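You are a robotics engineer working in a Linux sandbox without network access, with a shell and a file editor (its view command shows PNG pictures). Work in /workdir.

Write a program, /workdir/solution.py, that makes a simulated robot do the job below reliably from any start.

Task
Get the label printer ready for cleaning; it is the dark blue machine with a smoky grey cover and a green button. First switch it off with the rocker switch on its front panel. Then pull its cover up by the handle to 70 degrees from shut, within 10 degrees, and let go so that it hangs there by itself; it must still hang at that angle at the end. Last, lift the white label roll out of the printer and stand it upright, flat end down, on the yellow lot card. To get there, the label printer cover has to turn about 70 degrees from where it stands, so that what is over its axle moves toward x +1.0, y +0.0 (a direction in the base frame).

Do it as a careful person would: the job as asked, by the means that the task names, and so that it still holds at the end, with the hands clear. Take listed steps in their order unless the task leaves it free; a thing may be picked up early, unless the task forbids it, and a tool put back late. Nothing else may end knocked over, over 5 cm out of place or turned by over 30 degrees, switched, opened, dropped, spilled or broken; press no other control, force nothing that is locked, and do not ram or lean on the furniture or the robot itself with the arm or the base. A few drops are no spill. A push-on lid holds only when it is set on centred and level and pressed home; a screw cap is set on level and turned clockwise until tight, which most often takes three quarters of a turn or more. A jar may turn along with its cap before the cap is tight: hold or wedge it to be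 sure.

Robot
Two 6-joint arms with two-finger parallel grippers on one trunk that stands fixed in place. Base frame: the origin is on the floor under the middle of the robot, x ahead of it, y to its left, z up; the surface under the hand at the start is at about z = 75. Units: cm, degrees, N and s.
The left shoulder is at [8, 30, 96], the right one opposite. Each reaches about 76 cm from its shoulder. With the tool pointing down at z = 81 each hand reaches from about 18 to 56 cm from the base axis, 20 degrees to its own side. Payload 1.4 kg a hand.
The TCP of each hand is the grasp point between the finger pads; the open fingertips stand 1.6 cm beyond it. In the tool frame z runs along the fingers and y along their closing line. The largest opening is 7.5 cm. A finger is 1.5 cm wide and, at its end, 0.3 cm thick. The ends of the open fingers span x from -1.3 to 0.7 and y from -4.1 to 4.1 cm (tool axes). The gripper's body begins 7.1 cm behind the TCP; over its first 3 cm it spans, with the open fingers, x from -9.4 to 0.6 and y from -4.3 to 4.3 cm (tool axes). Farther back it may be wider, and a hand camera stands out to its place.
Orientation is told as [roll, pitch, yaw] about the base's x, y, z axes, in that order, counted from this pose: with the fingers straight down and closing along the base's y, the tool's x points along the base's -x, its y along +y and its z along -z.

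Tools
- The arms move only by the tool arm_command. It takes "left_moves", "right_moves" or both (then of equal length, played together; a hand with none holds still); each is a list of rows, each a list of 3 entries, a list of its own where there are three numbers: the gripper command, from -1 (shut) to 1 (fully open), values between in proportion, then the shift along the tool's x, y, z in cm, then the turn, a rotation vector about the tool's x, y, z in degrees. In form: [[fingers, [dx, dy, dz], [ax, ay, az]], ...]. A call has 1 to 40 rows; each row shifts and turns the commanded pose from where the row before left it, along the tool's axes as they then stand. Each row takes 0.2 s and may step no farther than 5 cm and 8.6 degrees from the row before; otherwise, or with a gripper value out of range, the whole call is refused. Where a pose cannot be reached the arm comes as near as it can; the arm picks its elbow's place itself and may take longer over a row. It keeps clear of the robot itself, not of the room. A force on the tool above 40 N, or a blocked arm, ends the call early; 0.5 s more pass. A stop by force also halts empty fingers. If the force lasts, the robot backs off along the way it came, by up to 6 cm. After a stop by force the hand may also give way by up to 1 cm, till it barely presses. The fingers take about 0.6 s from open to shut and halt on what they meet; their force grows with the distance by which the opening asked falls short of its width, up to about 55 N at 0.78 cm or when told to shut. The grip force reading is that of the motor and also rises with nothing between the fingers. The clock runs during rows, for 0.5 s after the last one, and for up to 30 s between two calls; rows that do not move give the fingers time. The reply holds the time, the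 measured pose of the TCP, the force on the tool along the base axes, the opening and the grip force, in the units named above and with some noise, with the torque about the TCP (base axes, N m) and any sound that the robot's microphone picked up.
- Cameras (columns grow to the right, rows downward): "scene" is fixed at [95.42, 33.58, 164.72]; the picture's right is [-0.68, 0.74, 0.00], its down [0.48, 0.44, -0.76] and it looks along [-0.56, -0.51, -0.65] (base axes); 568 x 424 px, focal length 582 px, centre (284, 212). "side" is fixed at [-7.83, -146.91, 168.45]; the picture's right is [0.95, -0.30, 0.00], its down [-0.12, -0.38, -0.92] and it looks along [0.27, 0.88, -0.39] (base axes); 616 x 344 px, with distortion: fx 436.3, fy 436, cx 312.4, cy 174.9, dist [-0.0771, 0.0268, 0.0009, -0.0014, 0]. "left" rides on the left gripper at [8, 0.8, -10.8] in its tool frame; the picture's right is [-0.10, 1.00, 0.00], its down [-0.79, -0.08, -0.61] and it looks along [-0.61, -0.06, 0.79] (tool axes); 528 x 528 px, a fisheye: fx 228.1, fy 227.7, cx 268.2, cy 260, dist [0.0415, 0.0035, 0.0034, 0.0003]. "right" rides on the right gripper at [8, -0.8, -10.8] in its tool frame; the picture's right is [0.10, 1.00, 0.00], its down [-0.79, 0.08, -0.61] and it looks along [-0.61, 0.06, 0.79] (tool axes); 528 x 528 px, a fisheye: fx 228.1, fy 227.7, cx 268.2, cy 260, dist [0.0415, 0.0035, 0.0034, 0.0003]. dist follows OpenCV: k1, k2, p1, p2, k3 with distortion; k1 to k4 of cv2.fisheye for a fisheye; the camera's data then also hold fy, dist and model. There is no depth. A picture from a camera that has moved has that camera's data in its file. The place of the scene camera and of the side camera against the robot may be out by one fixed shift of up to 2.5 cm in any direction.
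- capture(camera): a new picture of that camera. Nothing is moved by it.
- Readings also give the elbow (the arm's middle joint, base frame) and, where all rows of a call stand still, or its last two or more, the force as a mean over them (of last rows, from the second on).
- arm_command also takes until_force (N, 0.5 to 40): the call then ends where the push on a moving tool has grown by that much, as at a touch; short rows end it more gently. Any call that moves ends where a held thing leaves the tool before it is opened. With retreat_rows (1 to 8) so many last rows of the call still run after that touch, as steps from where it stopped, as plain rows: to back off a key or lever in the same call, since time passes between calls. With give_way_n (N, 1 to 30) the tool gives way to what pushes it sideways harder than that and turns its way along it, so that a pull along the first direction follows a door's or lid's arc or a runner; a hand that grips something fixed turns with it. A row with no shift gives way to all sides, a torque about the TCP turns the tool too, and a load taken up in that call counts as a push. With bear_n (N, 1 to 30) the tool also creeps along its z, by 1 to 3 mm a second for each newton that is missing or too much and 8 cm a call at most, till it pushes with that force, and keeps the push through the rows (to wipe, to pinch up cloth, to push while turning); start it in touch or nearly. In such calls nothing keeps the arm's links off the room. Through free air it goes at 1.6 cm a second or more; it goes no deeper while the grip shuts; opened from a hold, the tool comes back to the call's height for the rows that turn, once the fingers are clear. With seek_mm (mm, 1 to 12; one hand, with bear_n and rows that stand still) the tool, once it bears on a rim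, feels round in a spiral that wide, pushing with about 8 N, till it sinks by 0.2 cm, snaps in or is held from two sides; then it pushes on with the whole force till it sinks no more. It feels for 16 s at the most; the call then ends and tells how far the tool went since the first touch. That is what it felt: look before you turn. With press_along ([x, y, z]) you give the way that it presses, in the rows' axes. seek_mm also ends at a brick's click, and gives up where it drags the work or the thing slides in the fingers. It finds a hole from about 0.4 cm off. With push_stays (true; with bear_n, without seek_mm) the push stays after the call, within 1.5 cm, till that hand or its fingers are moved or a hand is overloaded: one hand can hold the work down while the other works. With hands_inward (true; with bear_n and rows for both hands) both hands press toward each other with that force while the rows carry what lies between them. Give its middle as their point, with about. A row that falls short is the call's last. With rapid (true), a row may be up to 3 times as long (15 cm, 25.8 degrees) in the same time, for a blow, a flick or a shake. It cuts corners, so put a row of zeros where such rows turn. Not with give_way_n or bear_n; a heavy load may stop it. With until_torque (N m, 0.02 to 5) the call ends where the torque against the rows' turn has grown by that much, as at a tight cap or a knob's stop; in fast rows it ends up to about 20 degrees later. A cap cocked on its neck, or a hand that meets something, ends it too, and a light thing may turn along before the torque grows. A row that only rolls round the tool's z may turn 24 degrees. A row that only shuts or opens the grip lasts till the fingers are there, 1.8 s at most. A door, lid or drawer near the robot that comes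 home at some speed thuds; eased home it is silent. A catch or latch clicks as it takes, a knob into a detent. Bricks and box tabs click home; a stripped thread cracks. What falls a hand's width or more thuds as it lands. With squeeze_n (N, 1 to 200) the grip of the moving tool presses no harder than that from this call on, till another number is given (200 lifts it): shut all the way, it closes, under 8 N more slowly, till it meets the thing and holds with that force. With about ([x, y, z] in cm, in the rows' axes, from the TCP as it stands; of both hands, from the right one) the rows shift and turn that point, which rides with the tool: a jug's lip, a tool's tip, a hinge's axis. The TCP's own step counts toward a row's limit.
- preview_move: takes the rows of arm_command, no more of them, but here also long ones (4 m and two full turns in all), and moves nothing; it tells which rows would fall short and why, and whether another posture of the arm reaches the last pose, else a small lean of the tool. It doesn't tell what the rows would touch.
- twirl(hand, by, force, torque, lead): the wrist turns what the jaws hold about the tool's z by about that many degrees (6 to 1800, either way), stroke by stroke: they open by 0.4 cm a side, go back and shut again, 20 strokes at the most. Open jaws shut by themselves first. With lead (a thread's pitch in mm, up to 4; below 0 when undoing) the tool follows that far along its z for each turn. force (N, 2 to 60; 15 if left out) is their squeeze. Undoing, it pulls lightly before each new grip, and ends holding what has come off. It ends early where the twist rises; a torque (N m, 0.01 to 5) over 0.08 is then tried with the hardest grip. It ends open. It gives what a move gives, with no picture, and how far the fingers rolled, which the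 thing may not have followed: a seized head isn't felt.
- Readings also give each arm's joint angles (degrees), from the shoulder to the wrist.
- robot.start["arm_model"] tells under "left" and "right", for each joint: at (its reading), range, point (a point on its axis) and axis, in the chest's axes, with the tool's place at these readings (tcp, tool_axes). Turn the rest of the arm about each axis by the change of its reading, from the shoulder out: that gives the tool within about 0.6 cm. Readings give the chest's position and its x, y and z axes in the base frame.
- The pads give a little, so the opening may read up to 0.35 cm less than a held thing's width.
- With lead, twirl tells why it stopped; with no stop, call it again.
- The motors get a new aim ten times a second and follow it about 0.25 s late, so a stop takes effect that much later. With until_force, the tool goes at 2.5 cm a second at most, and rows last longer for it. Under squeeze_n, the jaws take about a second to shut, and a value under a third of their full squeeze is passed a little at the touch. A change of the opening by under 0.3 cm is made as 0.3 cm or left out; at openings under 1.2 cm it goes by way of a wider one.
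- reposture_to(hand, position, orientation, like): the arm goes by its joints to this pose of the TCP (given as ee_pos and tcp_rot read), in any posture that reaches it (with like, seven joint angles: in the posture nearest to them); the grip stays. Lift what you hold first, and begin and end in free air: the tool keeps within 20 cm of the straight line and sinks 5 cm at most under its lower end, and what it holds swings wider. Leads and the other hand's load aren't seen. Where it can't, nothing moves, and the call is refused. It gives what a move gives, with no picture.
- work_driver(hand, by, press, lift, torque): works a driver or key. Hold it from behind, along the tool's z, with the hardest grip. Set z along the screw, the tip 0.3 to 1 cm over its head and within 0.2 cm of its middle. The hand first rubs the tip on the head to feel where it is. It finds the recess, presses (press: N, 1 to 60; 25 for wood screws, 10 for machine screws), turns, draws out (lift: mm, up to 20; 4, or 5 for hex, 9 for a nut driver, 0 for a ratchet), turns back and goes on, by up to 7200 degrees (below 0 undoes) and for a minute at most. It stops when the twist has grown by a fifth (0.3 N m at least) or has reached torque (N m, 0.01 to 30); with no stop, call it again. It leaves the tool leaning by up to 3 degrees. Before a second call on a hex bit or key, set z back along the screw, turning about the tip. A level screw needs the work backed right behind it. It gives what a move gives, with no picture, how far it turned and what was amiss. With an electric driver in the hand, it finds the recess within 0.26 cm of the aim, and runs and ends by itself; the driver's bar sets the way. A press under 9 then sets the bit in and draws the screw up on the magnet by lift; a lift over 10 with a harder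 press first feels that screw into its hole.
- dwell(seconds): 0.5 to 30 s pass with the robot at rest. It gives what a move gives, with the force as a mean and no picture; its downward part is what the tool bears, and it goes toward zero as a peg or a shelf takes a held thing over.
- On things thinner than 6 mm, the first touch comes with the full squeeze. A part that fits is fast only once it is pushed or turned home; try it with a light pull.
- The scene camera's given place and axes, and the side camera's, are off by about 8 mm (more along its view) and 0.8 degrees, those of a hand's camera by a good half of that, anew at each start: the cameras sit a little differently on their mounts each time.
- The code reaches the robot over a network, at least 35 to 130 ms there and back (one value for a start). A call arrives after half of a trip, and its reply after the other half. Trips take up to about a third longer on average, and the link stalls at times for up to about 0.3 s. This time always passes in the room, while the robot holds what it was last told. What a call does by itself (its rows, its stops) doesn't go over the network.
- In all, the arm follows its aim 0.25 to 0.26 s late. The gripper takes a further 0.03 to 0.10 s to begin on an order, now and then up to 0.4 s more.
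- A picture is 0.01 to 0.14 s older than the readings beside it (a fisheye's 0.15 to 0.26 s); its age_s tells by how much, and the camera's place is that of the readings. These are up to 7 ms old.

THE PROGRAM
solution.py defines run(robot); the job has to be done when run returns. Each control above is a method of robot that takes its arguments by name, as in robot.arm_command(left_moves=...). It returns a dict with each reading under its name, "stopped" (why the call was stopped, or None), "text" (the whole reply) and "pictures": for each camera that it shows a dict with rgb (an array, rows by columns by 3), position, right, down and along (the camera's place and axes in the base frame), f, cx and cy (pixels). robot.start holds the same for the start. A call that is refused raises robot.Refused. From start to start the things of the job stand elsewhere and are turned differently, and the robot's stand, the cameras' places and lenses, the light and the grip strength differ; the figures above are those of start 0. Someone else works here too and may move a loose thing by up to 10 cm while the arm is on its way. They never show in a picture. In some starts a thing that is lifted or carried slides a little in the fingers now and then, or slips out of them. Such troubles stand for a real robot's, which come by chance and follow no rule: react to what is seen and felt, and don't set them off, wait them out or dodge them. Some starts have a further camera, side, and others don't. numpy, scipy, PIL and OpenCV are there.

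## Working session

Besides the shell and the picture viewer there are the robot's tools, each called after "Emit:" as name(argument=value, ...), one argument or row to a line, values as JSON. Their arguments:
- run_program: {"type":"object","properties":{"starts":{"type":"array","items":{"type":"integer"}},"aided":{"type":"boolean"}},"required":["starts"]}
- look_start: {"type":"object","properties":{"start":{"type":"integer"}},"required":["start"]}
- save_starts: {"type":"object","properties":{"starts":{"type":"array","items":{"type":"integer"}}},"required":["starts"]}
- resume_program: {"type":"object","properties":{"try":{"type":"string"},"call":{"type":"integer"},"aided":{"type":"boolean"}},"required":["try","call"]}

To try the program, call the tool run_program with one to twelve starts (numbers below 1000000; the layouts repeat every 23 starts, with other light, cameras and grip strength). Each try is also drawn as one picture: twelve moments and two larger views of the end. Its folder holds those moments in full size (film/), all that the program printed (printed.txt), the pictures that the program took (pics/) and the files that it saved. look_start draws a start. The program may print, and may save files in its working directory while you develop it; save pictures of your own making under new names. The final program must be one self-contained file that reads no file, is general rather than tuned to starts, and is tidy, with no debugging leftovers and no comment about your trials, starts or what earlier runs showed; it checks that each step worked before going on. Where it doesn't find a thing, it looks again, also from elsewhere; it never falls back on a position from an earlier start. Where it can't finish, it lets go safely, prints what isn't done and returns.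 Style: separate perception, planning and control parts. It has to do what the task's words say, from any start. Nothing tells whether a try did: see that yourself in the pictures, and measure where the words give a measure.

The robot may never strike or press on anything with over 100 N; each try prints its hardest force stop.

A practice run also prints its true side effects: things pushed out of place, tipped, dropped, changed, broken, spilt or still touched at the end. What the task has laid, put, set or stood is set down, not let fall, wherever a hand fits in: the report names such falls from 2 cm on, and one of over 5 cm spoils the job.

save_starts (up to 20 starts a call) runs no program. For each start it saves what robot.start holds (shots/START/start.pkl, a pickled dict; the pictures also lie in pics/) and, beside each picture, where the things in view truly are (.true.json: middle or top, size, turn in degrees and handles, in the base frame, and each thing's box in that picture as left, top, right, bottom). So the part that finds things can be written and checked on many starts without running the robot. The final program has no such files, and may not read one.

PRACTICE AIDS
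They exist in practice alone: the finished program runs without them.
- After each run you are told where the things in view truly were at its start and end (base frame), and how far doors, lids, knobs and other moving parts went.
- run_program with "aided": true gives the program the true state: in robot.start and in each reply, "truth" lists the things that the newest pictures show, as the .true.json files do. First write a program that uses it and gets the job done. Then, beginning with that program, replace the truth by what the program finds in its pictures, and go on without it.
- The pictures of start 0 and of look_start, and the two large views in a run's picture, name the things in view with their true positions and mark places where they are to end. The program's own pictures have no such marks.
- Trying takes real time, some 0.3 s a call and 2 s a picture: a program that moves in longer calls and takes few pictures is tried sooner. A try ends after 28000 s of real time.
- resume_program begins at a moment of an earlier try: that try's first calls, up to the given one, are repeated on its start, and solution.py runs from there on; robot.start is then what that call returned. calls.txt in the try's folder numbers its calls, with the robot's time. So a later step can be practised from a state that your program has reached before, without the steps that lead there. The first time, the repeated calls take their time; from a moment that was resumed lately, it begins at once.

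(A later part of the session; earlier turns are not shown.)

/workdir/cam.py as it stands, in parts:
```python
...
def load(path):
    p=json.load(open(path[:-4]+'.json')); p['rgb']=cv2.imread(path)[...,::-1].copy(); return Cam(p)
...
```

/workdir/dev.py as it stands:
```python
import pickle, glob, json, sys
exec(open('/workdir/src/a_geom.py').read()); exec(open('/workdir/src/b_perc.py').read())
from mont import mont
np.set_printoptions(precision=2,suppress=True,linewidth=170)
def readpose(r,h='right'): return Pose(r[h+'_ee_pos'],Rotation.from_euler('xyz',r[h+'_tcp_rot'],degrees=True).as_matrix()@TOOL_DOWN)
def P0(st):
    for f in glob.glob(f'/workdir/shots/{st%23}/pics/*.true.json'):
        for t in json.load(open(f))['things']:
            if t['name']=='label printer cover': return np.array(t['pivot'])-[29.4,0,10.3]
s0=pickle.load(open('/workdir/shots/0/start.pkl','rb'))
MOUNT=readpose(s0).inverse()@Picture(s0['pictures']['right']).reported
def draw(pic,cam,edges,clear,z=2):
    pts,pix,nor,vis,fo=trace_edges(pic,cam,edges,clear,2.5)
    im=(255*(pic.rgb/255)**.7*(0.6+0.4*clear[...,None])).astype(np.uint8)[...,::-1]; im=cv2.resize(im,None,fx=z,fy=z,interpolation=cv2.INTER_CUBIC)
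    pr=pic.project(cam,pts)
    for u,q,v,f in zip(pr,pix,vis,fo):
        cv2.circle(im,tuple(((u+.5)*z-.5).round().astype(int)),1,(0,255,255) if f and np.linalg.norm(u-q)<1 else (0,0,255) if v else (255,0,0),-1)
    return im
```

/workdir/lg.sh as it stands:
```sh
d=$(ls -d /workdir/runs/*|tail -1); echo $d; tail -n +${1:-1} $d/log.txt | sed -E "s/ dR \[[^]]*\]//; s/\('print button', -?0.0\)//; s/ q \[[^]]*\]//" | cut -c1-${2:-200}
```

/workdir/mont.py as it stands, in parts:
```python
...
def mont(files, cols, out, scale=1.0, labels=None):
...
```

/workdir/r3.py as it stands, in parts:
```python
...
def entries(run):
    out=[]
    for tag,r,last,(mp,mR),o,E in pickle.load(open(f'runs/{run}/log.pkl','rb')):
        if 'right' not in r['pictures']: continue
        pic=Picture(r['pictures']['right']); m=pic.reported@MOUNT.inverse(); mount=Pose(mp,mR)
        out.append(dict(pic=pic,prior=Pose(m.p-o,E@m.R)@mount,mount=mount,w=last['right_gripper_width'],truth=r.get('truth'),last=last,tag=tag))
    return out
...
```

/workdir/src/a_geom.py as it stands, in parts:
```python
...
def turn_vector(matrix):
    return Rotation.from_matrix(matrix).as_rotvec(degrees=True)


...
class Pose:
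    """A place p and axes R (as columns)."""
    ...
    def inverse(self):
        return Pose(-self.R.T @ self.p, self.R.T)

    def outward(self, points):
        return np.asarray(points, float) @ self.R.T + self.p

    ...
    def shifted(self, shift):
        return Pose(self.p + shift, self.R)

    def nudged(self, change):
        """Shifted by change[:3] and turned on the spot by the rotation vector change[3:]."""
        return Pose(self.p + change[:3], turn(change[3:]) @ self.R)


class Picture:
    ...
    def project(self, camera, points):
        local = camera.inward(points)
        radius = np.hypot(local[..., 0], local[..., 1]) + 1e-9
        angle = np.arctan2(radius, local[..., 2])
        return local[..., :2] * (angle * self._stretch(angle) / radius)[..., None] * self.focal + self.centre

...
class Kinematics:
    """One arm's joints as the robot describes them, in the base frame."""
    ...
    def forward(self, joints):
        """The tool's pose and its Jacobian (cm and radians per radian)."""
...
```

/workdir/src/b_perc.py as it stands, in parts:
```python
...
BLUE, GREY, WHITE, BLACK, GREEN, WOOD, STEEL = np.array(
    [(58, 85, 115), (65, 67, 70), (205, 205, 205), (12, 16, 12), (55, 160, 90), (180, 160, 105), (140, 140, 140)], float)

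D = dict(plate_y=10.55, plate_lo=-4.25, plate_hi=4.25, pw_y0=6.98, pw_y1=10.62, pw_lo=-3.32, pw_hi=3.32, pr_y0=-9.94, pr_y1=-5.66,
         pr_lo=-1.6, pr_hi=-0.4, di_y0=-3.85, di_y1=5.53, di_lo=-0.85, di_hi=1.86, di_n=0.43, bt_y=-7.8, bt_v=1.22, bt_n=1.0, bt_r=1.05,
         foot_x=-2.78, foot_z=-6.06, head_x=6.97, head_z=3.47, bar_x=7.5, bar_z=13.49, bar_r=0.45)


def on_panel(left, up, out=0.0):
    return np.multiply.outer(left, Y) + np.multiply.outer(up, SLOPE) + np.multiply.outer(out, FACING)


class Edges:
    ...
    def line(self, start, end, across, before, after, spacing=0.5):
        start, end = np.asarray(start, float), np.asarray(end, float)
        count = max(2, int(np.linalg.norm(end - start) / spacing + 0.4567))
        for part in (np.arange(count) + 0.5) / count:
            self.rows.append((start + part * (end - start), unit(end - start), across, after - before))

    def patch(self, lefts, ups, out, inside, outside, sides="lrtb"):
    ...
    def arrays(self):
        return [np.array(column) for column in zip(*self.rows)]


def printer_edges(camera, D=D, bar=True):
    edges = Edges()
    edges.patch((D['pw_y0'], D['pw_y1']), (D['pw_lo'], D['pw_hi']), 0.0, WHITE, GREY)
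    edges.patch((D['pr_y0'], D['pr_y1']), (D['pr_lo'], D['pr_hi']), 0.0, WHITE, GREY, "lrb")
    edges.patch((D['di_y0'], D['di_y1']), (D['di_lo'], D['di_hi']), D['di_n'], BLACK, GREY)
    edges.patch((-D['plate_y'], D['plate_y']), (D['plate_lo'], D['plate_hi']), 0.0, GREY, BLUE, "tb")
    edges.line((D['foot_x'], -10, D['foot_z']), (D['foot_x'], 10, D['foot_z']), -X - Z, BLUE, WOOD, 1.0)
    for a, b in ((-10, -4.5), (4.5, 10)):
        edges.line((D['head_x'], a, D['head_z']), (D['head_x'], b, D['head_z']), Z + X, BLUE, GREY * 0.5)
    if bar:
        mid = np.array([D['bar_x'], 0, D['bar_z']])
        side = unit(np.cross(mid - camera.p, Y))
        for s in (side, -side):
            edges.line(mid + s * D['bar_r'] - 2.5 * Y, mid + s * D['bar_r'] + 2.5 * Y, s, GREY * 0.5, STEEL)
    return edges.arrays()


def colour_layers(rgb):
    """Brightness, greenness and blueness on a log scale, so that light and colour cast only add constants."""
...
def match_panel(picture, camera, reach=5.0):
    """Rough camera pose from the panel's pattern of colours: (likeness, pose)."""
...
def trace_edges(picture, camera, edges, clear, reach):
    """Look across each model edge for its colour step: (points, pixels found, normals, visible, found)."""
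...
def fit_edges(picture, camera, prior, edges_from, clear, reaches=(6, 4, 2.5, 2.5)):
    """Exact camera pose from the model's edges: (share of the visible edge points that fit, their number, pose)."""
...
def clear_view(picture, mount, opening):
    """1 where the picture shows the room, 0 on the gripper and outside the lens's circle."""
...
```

View /workdir/v/a.png

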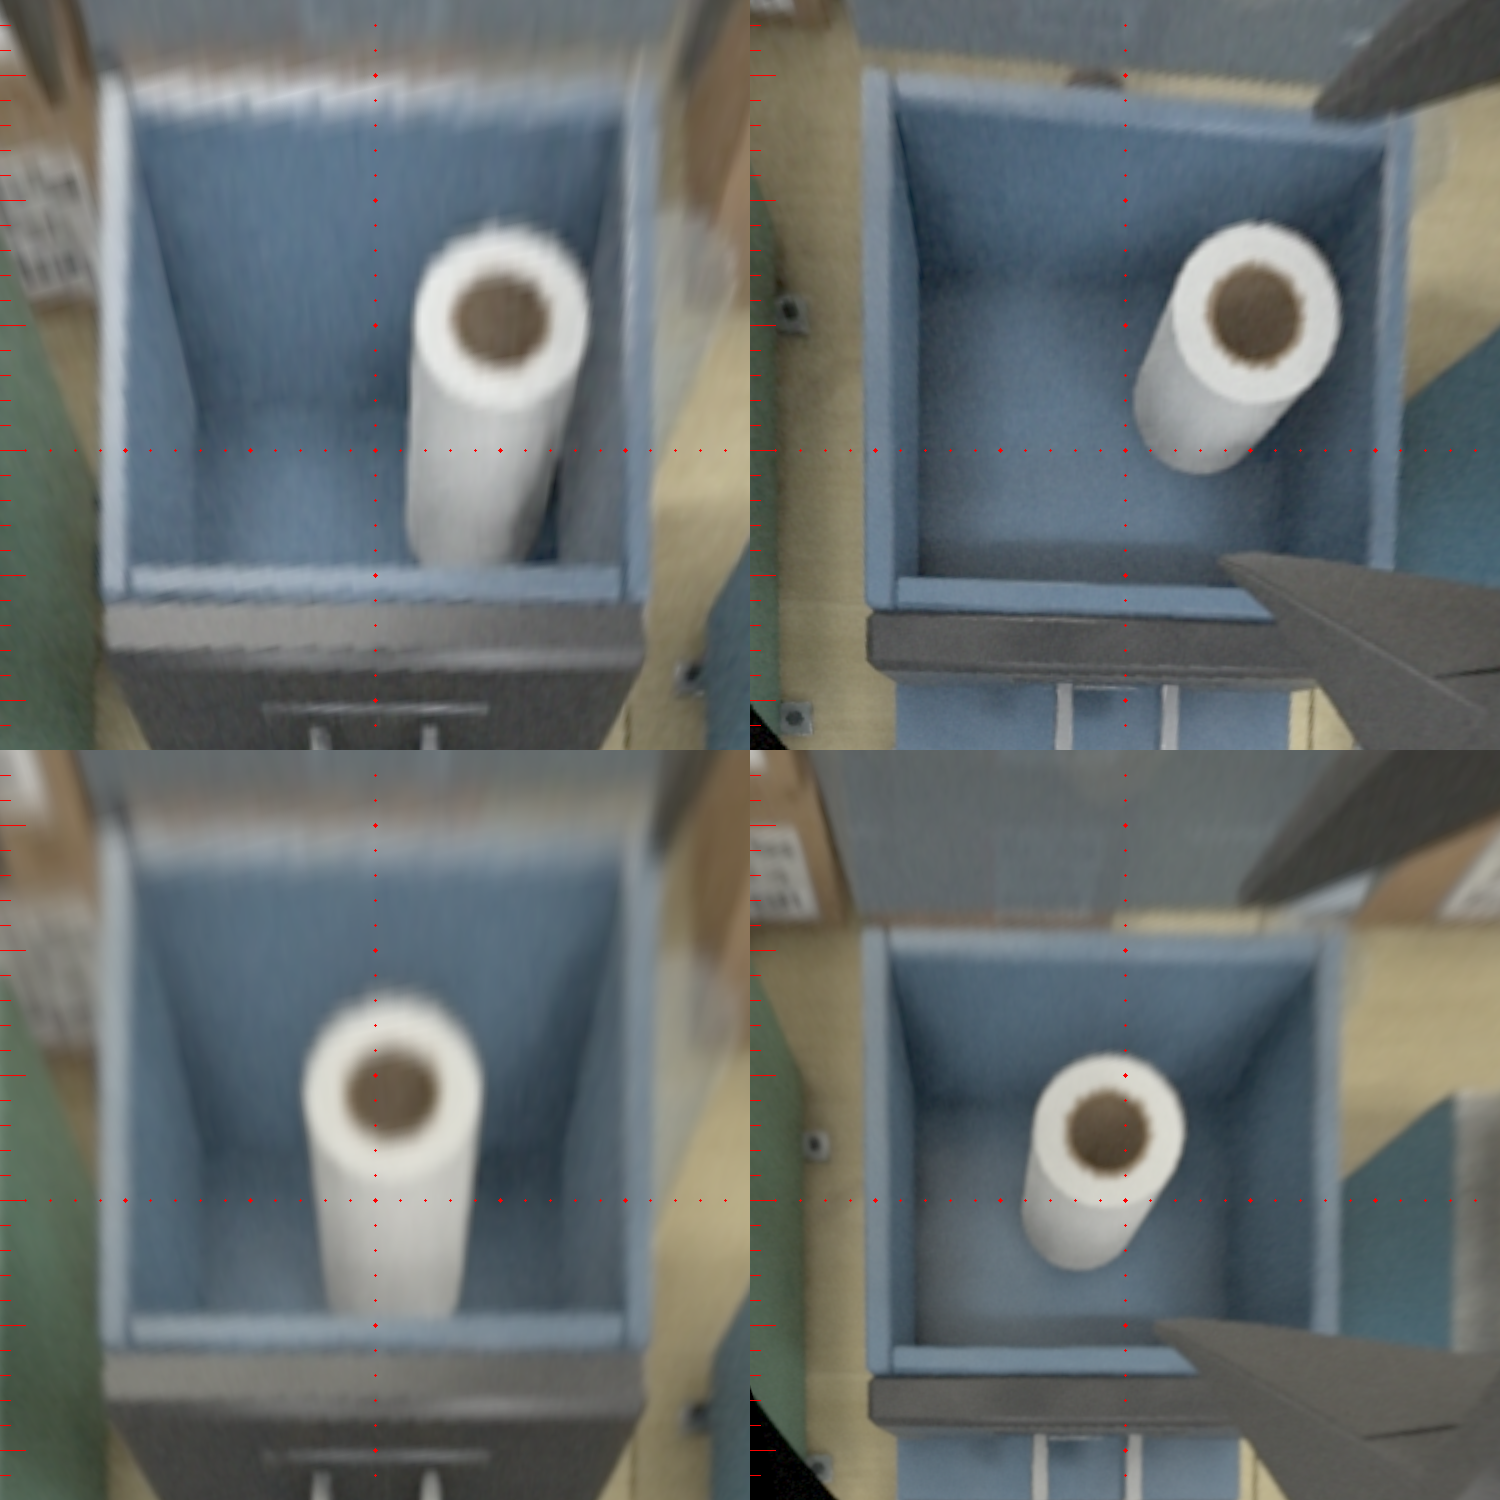

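```bash
cd /workdir; python3 - <<'E'
s=open('src/b_perc.py').read()
s=s.replace("bar_x=7.5, bar_z=13.49, bar_r=0.45)","bar_x=7.5, bar_z=13.49, bar_r=0.45,\n         rim_z=10.0, rim_x0=9.0, bay_x0=10.2, bay_x1=28.3, bay_y=9.8, rim_y=11.0)")
s=s.replace("def printer_edges(camera, D=D, bar=True):","def printer_edges(camera, D=D, bar=True, bay=False):")
s=s.replace("""    return edges.arrays()


def colour_layers""","""    if bay:
        z = D['rim_z']
        edges.line((D['rim_x0'], -9.5, z), (D['rim_x0'], 9.5, z), X, GREY * 0.7, BLUE, 0.7)
        edges.line((D['bay_x0'], -9.5, z), (D['bay_x0'], 9.5, z), X, BLUE, BLUE * 0.5, 0.7)
        edges.line((D['bay_x1'], -9.5, z), (D['bay_x1'], 9.5, z), -X, BLUE, BLUE * 0.7, 0.7)
        for side in (1, -1):
            edges.line((11, side * D['bay_y'], z), (27.5, side * D['bay_y'], z), -side * Y, BLUE, BLUE * 0.6, 0.7)
    return edges.arrays()


def colour_layers""")
open('src/b_perc.py','w').write(s)
E
cat > r4.py <<'E'
from r3 import *
rng=np.random.default_rng(0)
V=[]
for run,st in (('009_start9',9),('009_start19',19),('009_start21',21),('009_start0',0)):
    es=entries(run)
    for k,e in enumerate(es):
        cov=[t for t in e['truth'] if t['name']=='label printer cover']; ang=cov[0]['now'] if cov else 0
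        if e['tag']=='fingers' or (ang>1 and k<len(es)-6): continue
        op=ang>50; pic=e['pic']; clear=clear_view(pic,e['mount'],e['w']); ef=lambda c:printer_edges(c,bar=not op,bay=op)
        best=None
        for tr in range(25):
            c0=e['prior'] if tr==0 else e['prior'].nudged(np.r_[rng.normal(size=3)*.6,rng.normal(size=3)*3])
            if tr==1: c0=match_panel(pic,e['prior'])[1]
            q,n,c=fit_edges(pic,c0,e['prior'],ef,clear,(14,9,6,4,2.5))
            if best is None or n>best[1]: best=(q,n,c,tr)
            if q>.9: break
        print(st,k,'%.2f'%best[0],best[1],best[3],best[2].p-e['prior'].p,turn_vector(best[2].R@e['prior'].R.T))
        V.append(dict(e,c=best[2],q=best[0],n=best[1],clear=clear,op=op,st=st,k=k))
pickle.dump([{k:((v.p,v.R) if isinstance(v,Pose) else v) for k,v in d.items() if k not in('pic',)} for d in V],open('fit2.pkl','wb'))
E
time python3 r4.py | awk '$2>=12 || $3<0.9'
```

```text
9 12 0.99 205 0 [-1.16 -1.13  1.05] [-0.09 -0.65  3.69]
9 13 0.92 175 0 [0.01 0.07 0.09] [ 0.59 -0.34 -0.07]
9 14 0.75 104 0 [-0.23 -0.1   0.06] [-0.03 -1.47 -0.31]
9 15 0.75 105 0 [-0.31 -0.08 -0.09] [-0.22 -1.1  -0.26]
9 16 0.57 109 21 [1.29 4.27 4.78] [-0.18 10.09  0.03]
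9 17 0.75 106 0 [-0.4  -0.11 -0.45] [-0.53 -0.19  0.03]
9 24 0.92 298 0 [ 0.31  1.45 -1.02] [-0.08 -0.15 -3.11]
9 25 0.92 319 0 [-0.11  0.71 -0.3 ] [-1.22 -0.98 -1.06]
9 26 0.85 212 0 [ 0.   -0.18 -0.08] [-0.55  0.68  0.19]
9 27 0.77 136 0 [ 0.29 -1.18  0.15] [0.5  0.93 1.49]
9 28 0.66 213 1 [ 0.56 -1.2   0.75] [-0.42  1.59  0.66]
9 29 0.92 311 0 [ 0.26 -0.01 -0.02] [-0.2   0.53 -0.4 ]
19 11 0.86 138 0 [0.03 0.01 0.11] [-0.01 -0.47 -0.2 ]
19 12 0.66 95 15 [-0.28  2.59  0.19] [-0.39 -1.11 -0.07]
19 13 0.81 96 20 [-0.38 -0.08  0.04] [ 0.06 -0.83  0.4 ]
19 14 0.66 98 11 [-0.44  2.57 -0.17] [-0.79 -0.35  0.32]
19 23 0.95 263 0 [ 0.49  0.75 -0.71] [-0.32 -0.34 -0.85]
19 24 0.94 323 0 [-0.09  0.11 -0.32] [-0.34 -0.74  0.65]
19 25 0.82 181 0 [ 0.07 -0.01 -0.06] [-0.25  0.13  0.16]
19 26 0.92 132 0 [ 0.36 -0.38 -0.21] [-0.04 -0.27  0.15]
19 27 0.65 200 0 [ 0.12 -0.91  0.18] [0.88 0.08 0.67]
19 28 0.96 324 0 [ 0.26 -0.05 -0.19] [ 0.25 -0.01 -0.31]
21 12 0.91 166 0 [-0.04  0.    0.16] [ 0.1  -0.2  -0.24]
21 13 0.77 102 0 [-0.27 -0.06  0.09] [ 0.27 -1.23  0.17]
21 14 0.63 109 1 [2.68 3.11 3.19] [ 0.32 13.28  0.48]
21 15 0.59 102 1 [2.66 2.93 2.91] [ 0.12 13.74  0.72]
21 23 0.91 284 0 [ 0.36 -0.42  0.01] [ 0.49 -0.05  0.89]
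21 24 0.94 322 0 [-0.2   0.12 -0.16] [ 0.47 -0.73  0.82]
21 25 0.83 191 4 [0.08 0.07 0.01] [-0.22  0.53  0.05]
21 26 0.91 144 5 [ 0.32 -0.46 -0.29] [0.3  0.09 0.38]
21 27 0.69 221 7 [-0.1  -0.42 -0.22] [0.66 0.09 0.08]
21 28 0.92 310 0 [ 0.26 -0.04 -0.15] [ 0.22  0.6  -0.17]
0 12 0.94 201 0 [-0.39  0.79  0.01] [-2.01  0.79 -2.09]
0 13 0.93 174 0 [-0.08 -0.02  0.04] [ 0.6  -0.5  -0.59]
0 14 0.60 105 1 [2.76 2.95 3.55] [ 0.48 13.1   0.34]
0 15 0.76 104 0 [-0.28 -0.11 -0.11] [-0.07 -0.89  0.5 ]
0 16 0.76 103 0 [-0.39 -0.13 -0.31] [-0.45 -0.62  0.6 ]
0 24 0.92 277 0 [ 0.39 -0.37 -0.28] [ 0.41 -1.05  1.26]
0 25 0.93 317 0 [-0.22 -0.3  -0.41] [ 0.51 -1.    1.7 ]
0 26 0.88 221 7 [-0.02  0.05 -0.1 ] [-0.23  0.26 -0.02]
0 27 0.93 139 0 [ 0.14 -0.25 -0.35] [ 0.05 -0.51 -0.41]
0 28 0.66 206 0 [-0.35 -0.41 -0.32] [ 0.44 -0.18  0.49]
0 29 0.92 311 0 [ 0.18  0.03 -0.18] [ 0.35 -0.07 -0.41]
real	0m51.886s
user	0m47.784s
sys	0m1.119s
```

```bash
cd /workdir; cat > r5.py <<'E'
from r3 import *
def loadV(f='fit2.pkl'):
    V=pickle.load(open(f,'rb')); runs={}
    for v in V:
        for k in ('c','prior','mount'): v[k]=Pose(*v[k])
        if v['st'] not in runs: runs[v['st']]=entries(f"009_start{v['st']}")
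        v['pic']=runs[v['st']][v['k']]['pic']
    return V
if __name__=='__main__':
    V=loadV(); ims=[]
    for st,k in ((9,28),(21,27),(9,26),(9,27)):
        v=[v for v in V if (v['st'],v['k'])==(st,k)][0]
        ims.append(draw(v['pic'],v['c'],printer_edges(v['c'],bar=False,bay=True),v['clear'],2.4)[:800,100:1050])
    mont(ims,2,'v/a.png')
E
python3 r5.py
```

```text
(no output)
```

View /workdir/v/a.png

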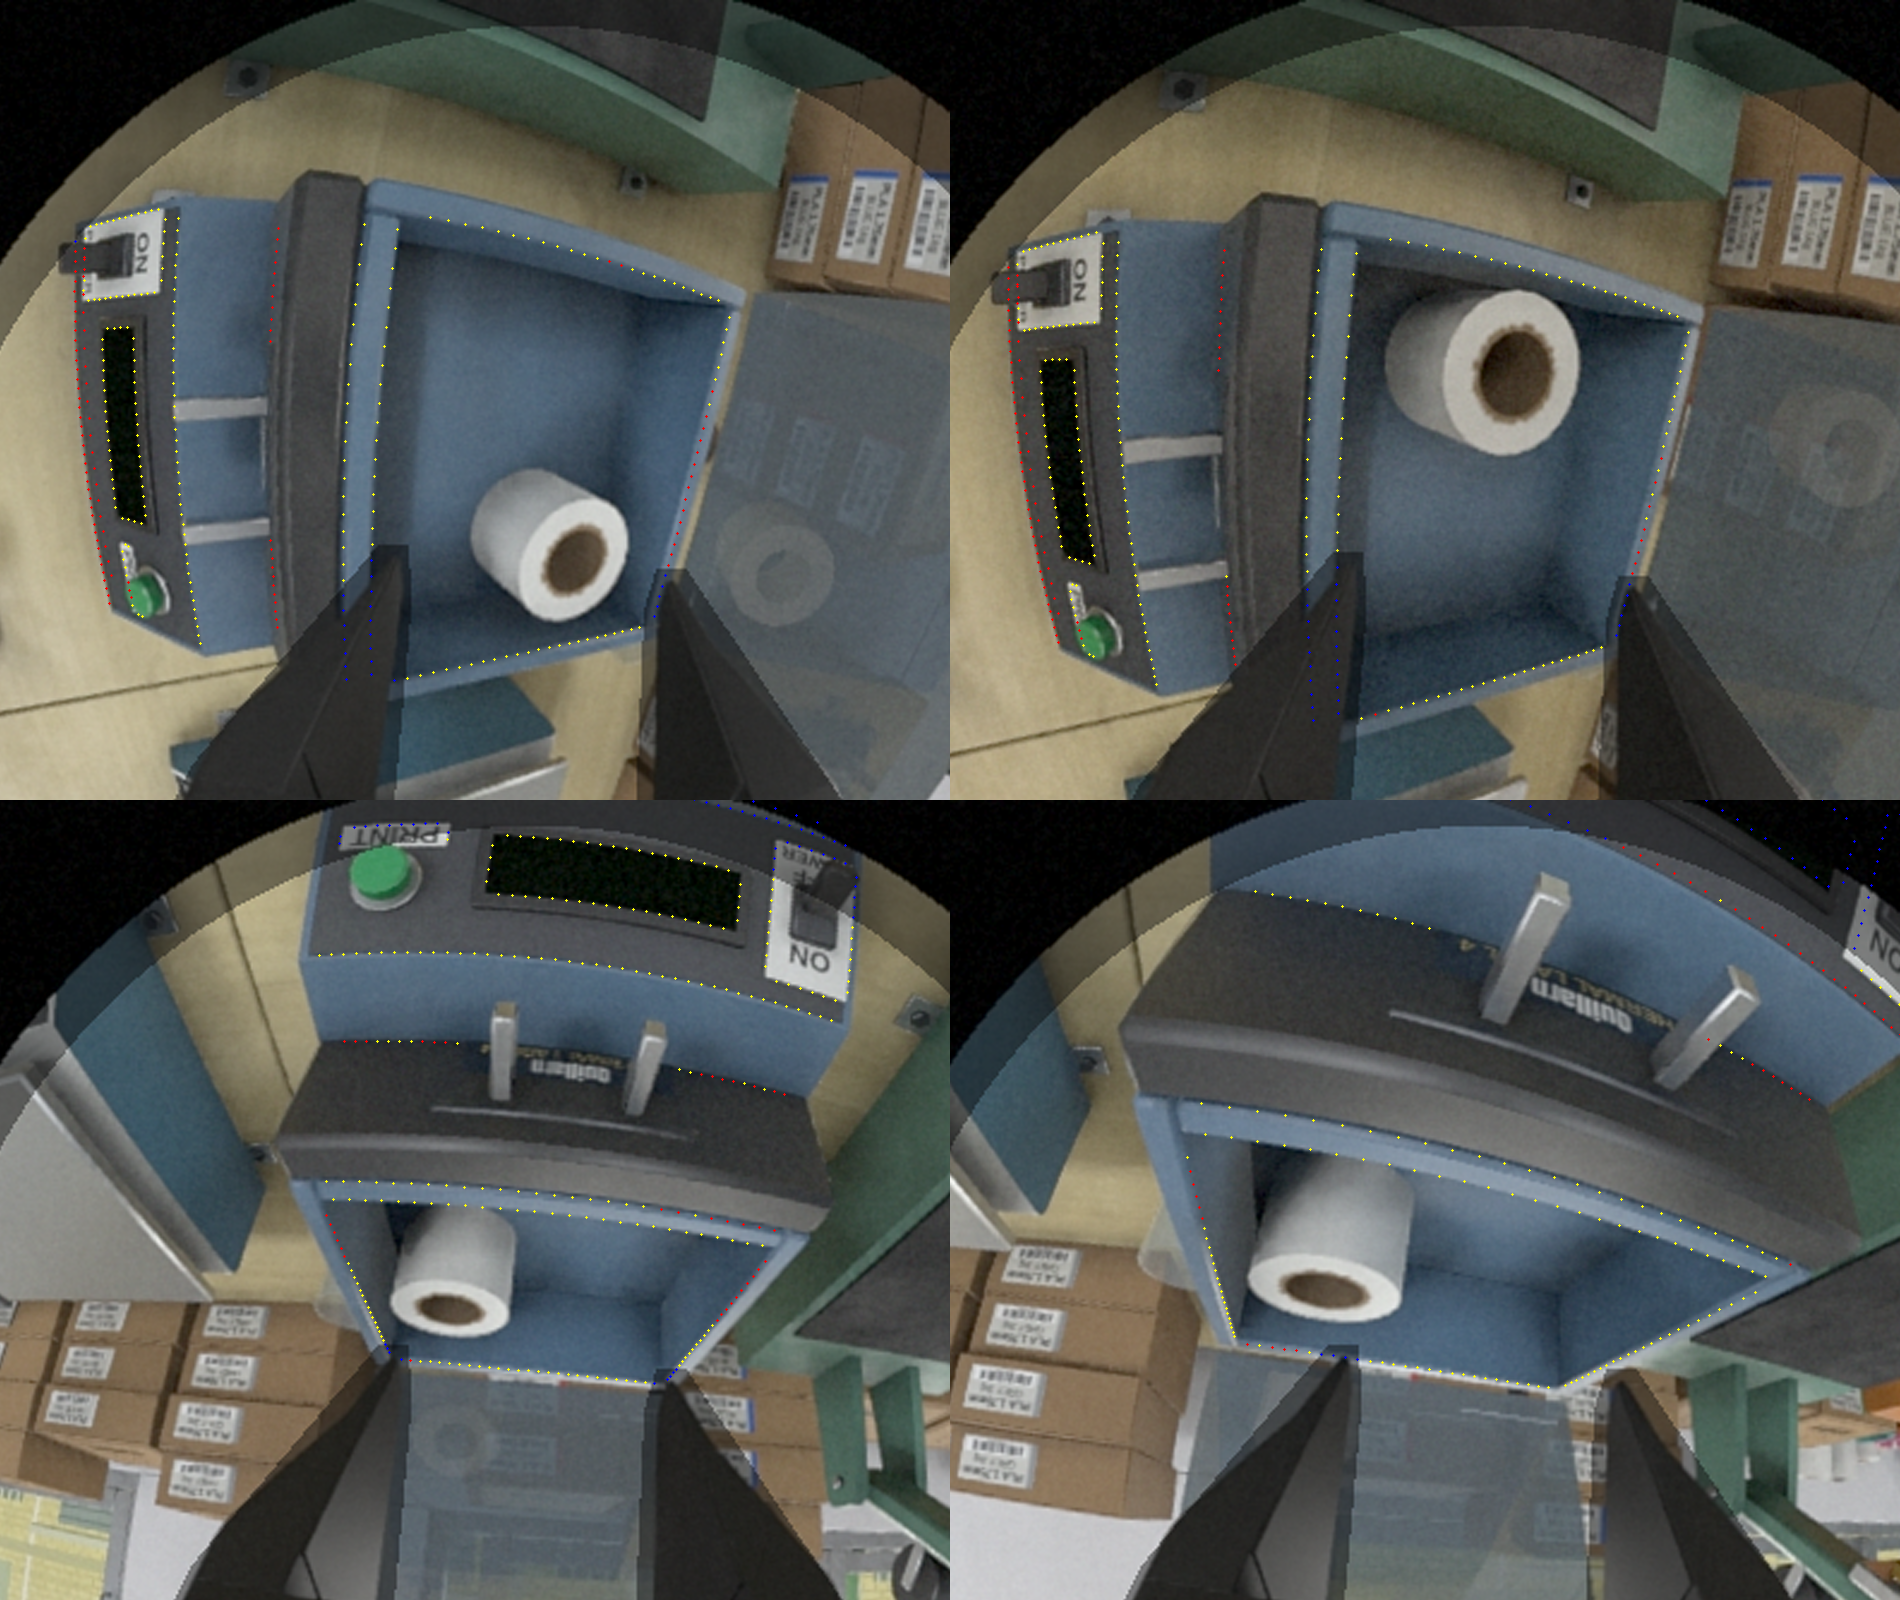

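```bash
cd /workdir; python3 - <<'E'
s=open('src/b_perc.py').read()
a=s.index("    edges.patch((-D['plate_y']"); b=s.index("    if bar:")
s=s[:a]+'''    in_front = camera.p[0] < -4
    edges.patch((-D['plate_y'], D['plate_y']), (D['plate_lo'], D['plate_hi']), 0.0, GREY, BLUE, "tb" if in_front else "t")
    if in_front:
        edges.line((D['foot_x'], -10, D['foot_z']), (D['foot_x'], 10, D['foot_z']), -X - Z, BLUE, WOOD, 1.0)
    if camera.p[0] < 1:
        for a, b in ((-10, -4.5), (4.5, 10)):
            edges.line((D['head_x'], a, D['head_z']), (D['head_x'], b, D['head_z']), Z + X, BLUE, GREY * 0.5)
'''+s[b:]
open('src/b_perc.py','w').write(s)
E
cat > r6.py <<'E'
from r5 import *
V=loadV(); V=[v for v in V if v['op'] or v['q']>.88]
for v in V:
    if v['op']: v['q'],v['n'],v['c']=fit_edges(v['pic'],v['c'],v['prior'],lambda c:printer_edges(c,bar=False,bay=True),v['clear'],(4,2.5))
W=[v for v in V if v['op'] or v['k'] in(1,2,12,11)]
keys=[k for k in D if not k.startswith('bt_') and k not in('plate_y','rim_y')]
for it in range(3):
    ef=lambda v,D: printer_edges(v['c'],D,bar=not v['op'],bay=v['op'])
    obs=[trace_edges(v['pic'],v['c'],ef(v,D),v['clear'],3) for v in W]
    base=[ef(v,D)[0] for v in W]
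    J=[np.stack([(ef(v,{**D,k:D[k]+1e-4})[0]-b)/1e-4 for k in keys],-1) for v,b in zip(W,base)]
    nk=len(keys)
    def res(x):
        r=[]; d=dict(zip(keys,x[:nk]+[D[k] for k in keys]))
        for i,(v,o) in enumerate(zip(W,obs)):
            f=o[4]; c=v['c'].nudged(x[nk+6*i:nk+6*i+6])
            r.append(np.sum((v['pic'].project(c,base[i][f]+J[i][f]@x[:nk])-o[1][f])*o[2][f],-1)/0.4)
        r.append([((d['pw_y0']+d['pw_y1'])/2-8.8)/.01,((d['pr_y0']+d['pr_y1'])/2+7.8)/.01,(d['pw_lo']+d['pw_hi'])/.01]); r.append(x[:nk]/0.5)
        return np.concatenate(r)
    s=least_squares(res,np.zeros(nk+6*len(W)),loss='soft_l1',max_nfev=8)
    for k,dx in zip(keys,s.x): D[k]=round(float(D[k]+dx),3)
    for i,v in enumerate(W): v['c']=v['c'].nudged(s.x[nk+6*i:nk+6*i+6])
    print(it,np.median(np.abs(s.fun))*.4,len(s.fun))
print(D)
for v in V:
    v['q'],v['n'],v['c']=fit_edges(v['pic'],v['c'],v['prior'],lambda c:printer_edges(c,D,bar=not v['op'],bay=v['op']),v['clear'],(2.5,2.5))
print([(round(v['q'],2),v['n']) for v in V if v['op']])
pickle.dump([{k:((v.p,v.R) if isinstance(v,Pose) else v) for k,v in d.items() if k not in('pic',)} for d in V],open('fit3.pkl','wb'))
E
time python3 r6.py
```

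```text
0 0.18299139608972734 9452
1 0.18359266933842538 9519
2 0.18383608750554303 9523
{'plate_y': 10.55, 'plate_lo': -4.211, 'plate_hi': 4.293, 'pw_y0': 6.975, 'pw_y1': 10.619, 'pw_lo': -3.314, 'pw_hi': 3.314, 'pr_y0': -9.951, 'pr_y1': -5.656, 'pr_lo': -1.607, 'pr_hi': 1.682, 'di_y0': -3.888, 'di_y1': 5.522, 'di_lo': -0.852, 'di_hi': 1.857, 'di_n': 0.374, 'bt_y': -7.8, 'bt_v': 1.22, 'bt_n': 1.0, 'bt_r': 1.05, 'foot_x': -2.836, 'foot_z': -5.815, 'head_x': 6.761, 'head_z': 3.717, 'bar_x': 7.008, 'bar_z': 13.674, 'bar_r': 0.455, 'rim_z': 10.26, 'rim_x0': 8.935, 'bay_x0': 10.098, 'bay_x1': 28.112, 'bay_y': 9.886, 'rim_y': 11.0}
[(np.float64(0.94), 315), (np.float64(0.96), 340), (np.float64(0.93), 240), (np.float64(0.89), 158), (np.float64(0.93), 229), (np.float64(0.97), 334), (np.float64(0.95), 273), (np.float64(0.96), 337), (np.float64(0.92), 202), (np.float64(0.97), 139), (np.float64(0.93), 219), (np.float64(0.96), 333), (np.float64(0.96), 310), (np.float64(0.97), 339), (np.float64(0.92), 217), (np.float64(0.98), 159), (np.float64(0.93), 226), (np.float64(0.95), 328), (np.float64(0.95), 297), (np.float64(0.96), 334), (np.float64(0.96), 246), (np.float64(0.94), 153), (np.float64(0.91), 219), (np.float64(0.97), 334)]
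real	0m35.731s
user	0m38.760s
sys	0m0.681s
```

```bash
cd /workdir; python3 - <<'E'
s=open('src/b_perc.py').read()
a=s.index("D = dict("); b=s.index("def on_panel")
s=s[:a]+'''D = dict(plate_y=10.55, plate_lo=-4.22, plate_hi=4.28, pw_y0=6.98, pw_y1=10.62, pw_lo=-3.31, pw_hi=3.31, pr_y0=-9.95, pr_y1=-5.66,
         pr_lo=-1.6, pr_hi=-0.4, di_y0=-3.88, di_y1=5.52, di_lo=-0.85, di_hi=1.86, di_n=0.38, bt_y=-7.8, bt_v=1.22, bt_n=1.0, bt_r=1.05,
         foot_x=-2.82, foot_z=-5.85, head_x=6.8, head_z=3.68, bar_x=7.5, bar_z=13.49, bar_r=0.45,
         rim_z=10.25, rim_x0=8.95, bay_x0=10.1, bay_x1=28.15, bay_y=9.88, rim_y=11.0)


'''+s[b:]
open('src/b_perc.py','w').write(s)
E
cat > r7.py <<'E'
from r5 import *
V=loadV('fit3.pkl'); K=Kinematics(s0,'right')
for v in V:
    v['q'],v['n'],v['c']=fit_edges(v['pic'],v['c'],v['prior'],lambda c:printer_edges(c,D,bar=not v['op'],bay=v['op']),v['clear'],(2.5,2.5))
for st in (9,19,21,0):
    W=[v for v in V if v['st']==st and v['q']>.85]
    for v in W:
        v['j']=np.array(v['last']['right_joint angles'])[K.used]; v['read']=v['pic'].reported@MOUNT.inverse()
        T,J=K.forward(v['j']); v['pre']=v['read']@T.inverse()
        com=T.outward([-4.4,0,-13]); 
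        v['g']=-(J[:3].T@Z+J[3:].T@np.cross(com-T.p,Z))/100
    def pred(x,v,flex):
        dq=x[:6]+(x[15:21]*v['g']*10 if flex else 0)
        return (v['pre']@K.forward(v['j']+dq)[0]@W[0]['mount'].nudged(x[9:15])).shifted(-P0(st)-x[6:9])
    for flex in (0,1):
        def res(x,W=W):
            r=[]
            for v in W:
                c=pred(x,v,flex); r+=[(c.p-v['c'].p)/.15,turn_vector(c.R@v['c'].R.T)/.4]
            return np.concatenate(r+[x[:6]/3,x[6:9]/10,x[9:12]/.3,x[12:15]/.5,x[15:]/2])
        s=least_squares(res,np.zeros(21)); r=s.fun[:6*len(W)].reshape(-1,6)*[.15,.15,.15,.4,.4,.4]
        print(st,flex,'rms',r.std(0),'max',abs(r).max(0),'\n    dq',s.x[:6],'base',s.x[6:9],'mount',s.x[9:15],s.x[15:] if flex else '')
    if st in(9,):
        for v,rr in zip(W,r): print(v['k'],v['j'].round(),rr)
E
time python3 r7.py
```

```text
9 0 rms [0.24 0.28 0.26 0.32 1.14 0.34] max [0.53 0.62 0.46 0.71 2.15 0.88] 
    dq [-0.92 -0.72 -0.18 -2.91 -2.1   4.67] base [1.45 0.46 0.84] mount [ 0.16  0.08 -0.19  0.98 -0.67  0.07] 
9 1 rms [0.23 0.28 0.26 0.29 0.98 0.29] max [0.5  0.59 0.54 0.53 1.89 0.76] 
    dq [-0.84 -0.55 -2.63 -4.68 -2.3   4.75] base [1.64 0.59 0.45] mount [ 0.23  0.11 -0.04  0.5  -0.33  0.06] [-0.    0.04  0.8   2.6  -7.34 -0.  ]
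1 [ 34.  10.  88.  51. 108.  28.] [ 0.13 -0.12 -0.28  0.14 -1.    0.16]
2 [ 41.  33.  88.  28. 115.  27.] [ 0.16  0.21  0.11  0.4  -0.87  0.14]
3 [ 39.  41.  82.  26. 115.  26.] [ 0.26  0.04  0.15 -0.12  0.28 -0.52]
4 [ 40.  41.  86.  22. 115.  26.] [-0.05  0.28  0.26 -0.08  0.56 -0.22]
5 [ 40.  41.  86.  23. 115.  27.] [-0.13  0.24  0.26  0.12  0.55  0.02]
6 [ 40.  41.  86.  22. 115.  27.] [-0.15  0.29  0.26 -0.07  0.89 -0.08]
7 [ 40.  41.  86.  23. 115.  27.] [-0.18  0.27  0.27 -0.13  1.05 -0.06]
8 [ 40.  40.  88.  22. 115.  27.] [-0.3   0.23  0.29 -0.39  1.53 -0.08]
9 [ 40.  40.  88.  23. 115.  27.] [-0.38  0.2   0.36 -0.27  1.58  0.06]
10 [ 40.  40.  90.  21. 115.  27.] [-0.5   0.16  0.27 -0.53  1.89  0.02]
11 [ 41.  34.  87.  30. 116.  28.] [-0.11  0.11  0.01  0.36 -1.09  0.06]
12 [ 27.   8. 133. -28. 113.  93.] [ 0.   -0.04 -0.09  0.38  0.03 -0.58]
13 [ 26.  20. 125. -30. 116.  94.] [ 0.14 -0.09 -0.14 -0.24 -0.25 -0.76]
24 [ 37.   9.  86.  45. 120.  23.] [ 0.23 -0.41 -0.15 -0.39 -0.22 -0.07]
25 [ 31.  27.  57.  67. 110.  20.] [ 0.23 -0.59 -0.28  0.12 -0.64  0.12]
26 [ 25.  43.  41.  64. 106.  14.] [ 0.29 -0.48 -0.32  0.44 -1.31  0.17]
27 [21. 49. 42. 51. 95. -2.] [ 0.    0.01 -0.54 -0.26 -0.95 -0.14]
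28 [16. 44. 47. 58. 92. 94.] [ 0.26  0.13 -0.15  0.14 -0.39 -0.04]
29 [ 29.  29.  55.  68. 107.  19.] [ 0.12 -0.45 -0.3   0.18 -1.    0.53]
19 0 rms [0.19 0.23 0.23 0.25 0.74 0.33] max [0.39 0.39 0.38 0.66 1.37 0.99] 
    dq [-0.09 -1.32  0.66 -2.9   1.36 -0.88] base [ 1.35 -0.4   0.72] mount [ 0.01  0.09 -0.19  0.55 -0.05 -0.08] 
19 1 rms [0.19 0.23 0.22 0.17 0.62 0.29] max [0.37 0.38 0.35 0.29 1.2  0.94] 
    dq [-0.05 -1.06  0.59 -3.98  1.11 -0.83] base [ 1.48 -0.32  0.52] mount [ 0.04  0.12 -0.1   0.28  0.11 -0.1 ] [-0.   -0.   -0.02  1.68 -6.15 -0.  ]
21 0 rms [0.17 0.25 0.18 0.28 0.62 0.29] max [0.38 0.48 0.27 0.56 1.46 0.71] 
    dq [-0.72 -1.6   1.09 -1.01  0.69 -4.51] base [ 0.72 -1.18  0.74] mount [ 0.04  0.01  0.    0.19 -0.07 -0.13] 
21 1 rms [0.15 0.24 0.17 0.23 0.51 0.27] max [0.35 0.46 0.3  0.49 1.15 0.72] 
    dq [-0.74 -2.05  0.87 -1.7   0.37 -4.49] base [ 0.73 -1.19  0.64] mount [ 0.06  0.03  0.03 -0.04  0.   -0.15] [ 0.    0.11  0.1   1.03 -5.72  0.  ]
0 0 rms [0.21 0.27 0.27 0.41 1.01 0.38] max [0.5  0.53 0.47 1.03 1.86 1.17] 
    dq [ 0.5  -0.81 -0.87 -1.31  2.27 -5.  ] base [ 1.33 -0.48  0.92] mount [ 0.01  0.07 -0.11  0.6  -0.51 -0.18] 
0 1 rms [0.21 0.28 0.27 0.31 0.75 0.34] max [0.49 0.52 0.45 0.88 1.75 1.11] 
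    dq [ 0.63  0.7  -2.45 -3.53  2.28 -4.91] base [ 1.7  -0.26  0.4 ] mount [ 0.11  0.09  0.09  0.17 -0.13 -0.2 ] [ 0.   -0.21  0.43  2.78 -7.46 -0.  ]
real	0m11.983s
user	0m10.192s
sys	0m0.729s
```

```bash
cd /workdir; for s in 9 19 21 0; do echo "== $s"; grep -E "^   F .*tip|heard|power switch" runs/009_start$s/log.txt | sed -E "s/.*power switch', ([-0-9.]+).*cover', ([-0-9.]+).*/  sw \1/; s/^t .*heard/ heard/" | tr '\n' ' ' | cut -c1-750; echo; grep -E "^   F .*ang" runs/009_start$s/log.txt | awk '{printf "%.1f:%s/%s ",$2,$4,$6}'; echo; done; sed -n 18,45p runs/009_start9/log.txt | cut -c1-170 | grep "^t"
```

```text
== 9
  sw 50.0    F 2 tip [8.83 1.09 1.02]   sw 49.6    F 4 tip [8.85 0.96 1.1 ]   sw 48.6    F 6 tip [8.86 0.9  1.13]   sw 48.0    F 8 tip [8.82 0.22 1.43]   sw 33.6    F 10 tip [8.76 0.03 1.44]   sw 33.2  heard: click']    F 12 tip [ 8.73 -0.62  1.57]   sw -0.0    F 14 tip [ 8.68 -0.78  1.59]   sw -0.0   sw -0.0   sw -0.0   sw -0.0   sw -0.0   sw -0.0   sw -0.0   sw -0.0   sw -0.0   sw -0.0   sw -0.0   sw -0.0   sw -0.0 

0.0:-0.1/22.45 1.5:0.1/22.45 2.9:0.3/22.42 4.3:0.5/22.44 5.7:0.6/22.43 7.1:0.8/22.42 8.5:0.9/22.42 10.0:1.2/22.42 11.3:1.3/22.40 12.8:1.5/22.40 14.2:1.7/22.40 15.6:1.9/22.38 17.0:24.2/22.84 7.3:31.2/22.70 5.4:35.1/22.61 4.9:39.1/22.64 4.4:42.7/22.61 4.1:45.9/22.61 4.0:49.0/22.58 3.9:51.8/22.54 4.1:54.5/22.51 4.2:57.0/22.46 4.5:59.5/22.45 4.7:61.8/22.43 5.0:64.4/22.40 5.2:66.8/22.43 5.5:69.4/22.35 
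== 19
  sw 50.0    F 2 tip [8.65 1.05 1.36]   sw 49.5    F 4 tip [8.66 0.98 1.38]   sw 49.1    F 6 tip [8.67 0.89 1.41]   sw 48.4    F 8 tip [8.65 0.73 1.44]   sw 47.4  heard: click']    F 10 tip [ 8.55 -0.77  1.85]   sw -0.0   sw -0.0   sw -0.0   sw -0.0   sw -0.0   sw -0.0   sw -0.0   sw -0.0   sw -0.0   sw -0.0   sw -0.0   sw -0.0   sw -0.0   sw -0.0 

0.0:-0.0/22.36 1.4:0.2/22.37 2.8:0.2/22.32 4.3:0.4/22.34 5.7:0.5/22.33 7.1:0.9/22.30 8.5:1.0/22.28 9.9:1.2/22.29 11.3:19.4/22.46 3.7:25.2/22.25 2.3:27.6/22.25 2.6:29.8/22.24 3.0:31.9/22.23 3.5:34.5/22.21 3.7:36.8/22.19 4.0:39.2/22.20 4.3:41.6/22.15 4.6:44.1/22.17 4.9:46.6/22.13 5.1:49.1/22.14 5.4:51.6/22.15 5.6:54.2/22.08 5.8:57.0/22.11 5.9:59.6/22.09 6.1:62.2/22.05 6.3:64.9/22.10 6.5:67.3/22.09 6.7:69.1/22.08 
== 21
  sw 50.0    F 2 tip [8.81 1.05 1.11]   sw 49.4    F 4 tip [8.83 0.98 1.14]   sw 48.6    F 6 tip [8.84 0.73 1.19]   sw 46.8    F 8 tip [8.82 0.01 1.49]   sw 30.9  heard: click']    F 10 tip [ 8.77 -0.73  1.56]   sw -0.0    F 12 tip [ 8.77 -0.83  1.56]   sw -0.0   sw -0.0   sw -0.0   sw -0.0   sw -0.0   sw -0.0   sw -0.0   sw -0.0   sw -0.0   sw -0.0   sw -0.0   sw -0.0   sw -0.0 

0.0:-0.0/22.32 1.4:0.2/22.29 2.9:0.4/22.28 4.2:0.5/22.24 5.7:0.8/22.25 7.0:1.0/22.24 8.4:1.2/22.23 9.8:1.3/22.22 11.3:1.5/22.22 12.7:21.1/22.72 4.4:28.1/22.45 2.4:30.6/22.33 2.6:33.2/22.30 2.8:35.9/22.29 3.0:38.6/22.29 3.1:41.4/22.27 3.3:44.1/22.26 3.4:46.7/22.22 3.6:49.5/22.23 3.7:52.3/22.22 3.8:55.1/22.27 3.9:57.8/22.23 4.0:60.4/22.21 4.2:62.8/22.19 4.5:64.9/22.22 5.0:67.1/22.24 5.4:69.1/22.22 
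== 0
  sw 50.0    F 2 tip [8.79 1.14 1.23]   sw 49.6    F 4 tip [8.8  1.03 1.22]   sw 49.0    F 6 tip [8.74 0.91 1.27]   sw 47.9    F 8 tip [8.69 0.75 1.35]   sw 46.9    F 10 tip [8.63 0.01 1.58]   sw 29.6  heard: click']    F 12 tip [ 8.56 -0.67  1.73]   sw -0.0    F 14 tip [ 8.49 -0.81  1.73]   sw -0.0   sw -0.0   sw -0.0   sw -0.0   sw -0.0   sw -0.0   sw -0.0   sw -0.0   sw -0.0   sw -0.0   sw -0.0   sw -0.0   sw -0.0 

0.0:-0.1/22.28 1.5:0.1/22.25 2.9:0.3/22.25 4.3:0.5/22.25 5.7:0.6/22.23 7.1:0.8/22.23 8.5:0.9/22.22 10.0:1.1/22.21 11.4:1.3/22.21 12.8:20.4/22.58 4.7:26.2/22.36 3.3:29.2/22.31 3.3:31.6/22.29 3.6:34.3/22.26 3.8:36.9/22.24 4.0:39.7/22.25 4.1:42.5/22.23 4.2:44.9/22.18 4.5:47.6/22.24 4.6:50.4/22.18 4.7:53.1/22.16 4.9:55.7/22.18 5.1:58.3/22.19 5.3:61.0/22.18 5.4:63.8/22.16 5.5:66.5/22.19 5.7:68.9/22.20 
t 14.4 here [-0.82  8.85  3.06] dp [3.68 1.26 3.51] dR [ 4.4 -8.7 -1.6] F [5.4, 1.7, 7.1] w 0.0 38.8 q [ 40  41   0  86  22 115  27]  
t 15.4 here [-1.45  8.81  2.74] dp [4.34 1.69 4.22] dR [  5.3 -10.5  -1.7] F [6.1, 1.8, 7.2] w 0.0 38.9 q [ 40  41   0  86  23 115  27]  
t 16.6 here [-1.59  8.75  2.6 ] dp [5.93 2.19 5.46] dR [  6.7 -13.6  -2.3] F [6.1, -0.2, 10.2] w 0.0 39.5 q [ 40  40   0  88  22 115  27]  
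t 17.6 here [-2.08  8.72  2.19] dp [6.86 2.72 6.  ] dR [  7.8 -15.8  -2.5] F [7.4, 1.6, 12.0] w 0.0 39.5 q [ 40  40   0  88  23 115  27]  ['heard: click']
t 18.8 here [-2.22  8.67  2.08] dp [8.45 3.3  7.06] dR [  9.5 -19.3  -2.9] F [7.7, -0.8, 14.1] w 0.0 39.1 q [ 40  40   0  90  21 115  27]  
t 20.4 here [-1.31  8.82  3.1 ] dp [-0.1   0.02  0.24] dR [ 0.6 -0.3 -0.1] F [-4.7, -5.5, 0.1] w 0.0 39.4 q [ 40  40   0  88  22 116  27]  
t 21.6 here [-3.31  8.49  6.9 ] dp [-0.11 -0.31 -0.9 ] dR [-0.6  1.   0.2] F [-0.2, -1.7, -3.0] w 0.0 38.9 q [ 41  34   0  87  30 116  28]  
t 26.1 here [ 0.99  0.15 16.39] dp [-0.04  0.15  0.5 ] dR [ 0.  -0.2  0.3] F [-0.9, -0.4, 1.4] w 2.99 0.1 q [ 27   8   0 133 -28 113  93]  
t 27.1 here [ 4.3   0.13 14.35] dp [-0.49  0.13 -0.18] dR [-0.5  0.7  0.6] F [-3.4, -1.8, 1.5] w 2.99 0.1 q [ 26  20   0 125 -30 116  94]  
t 28.4 here [ 7.21  0.03 13.73] dp [-0.3   0.03  0.2 ] dR [ 0.  -0.  -0.1] F [-6.2, -1.6, 1.8] w 2.99 0.0 q [ 25  26   0 119 -30 115  93]  
t 30.7 here [ 7.17 -0.01 13.51] dp [-0.34 -0.01 -0.02] dR [-0.1  0.3 -0. ] F [-4.4, -0.9, 1.6] w 0.96 26.9 q [ 25  26   0 119 -30 115  94]  
t 31.5 here [ 7.19 -0.02 13.54] dp [-0.51 -0.02 -1.08] dR [-0.2  1.1 -0.1] F [-6.0, -2.0, -1.7] w 0.96 27.1 q [ 25  26   0 119 -30 115  93]  
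```

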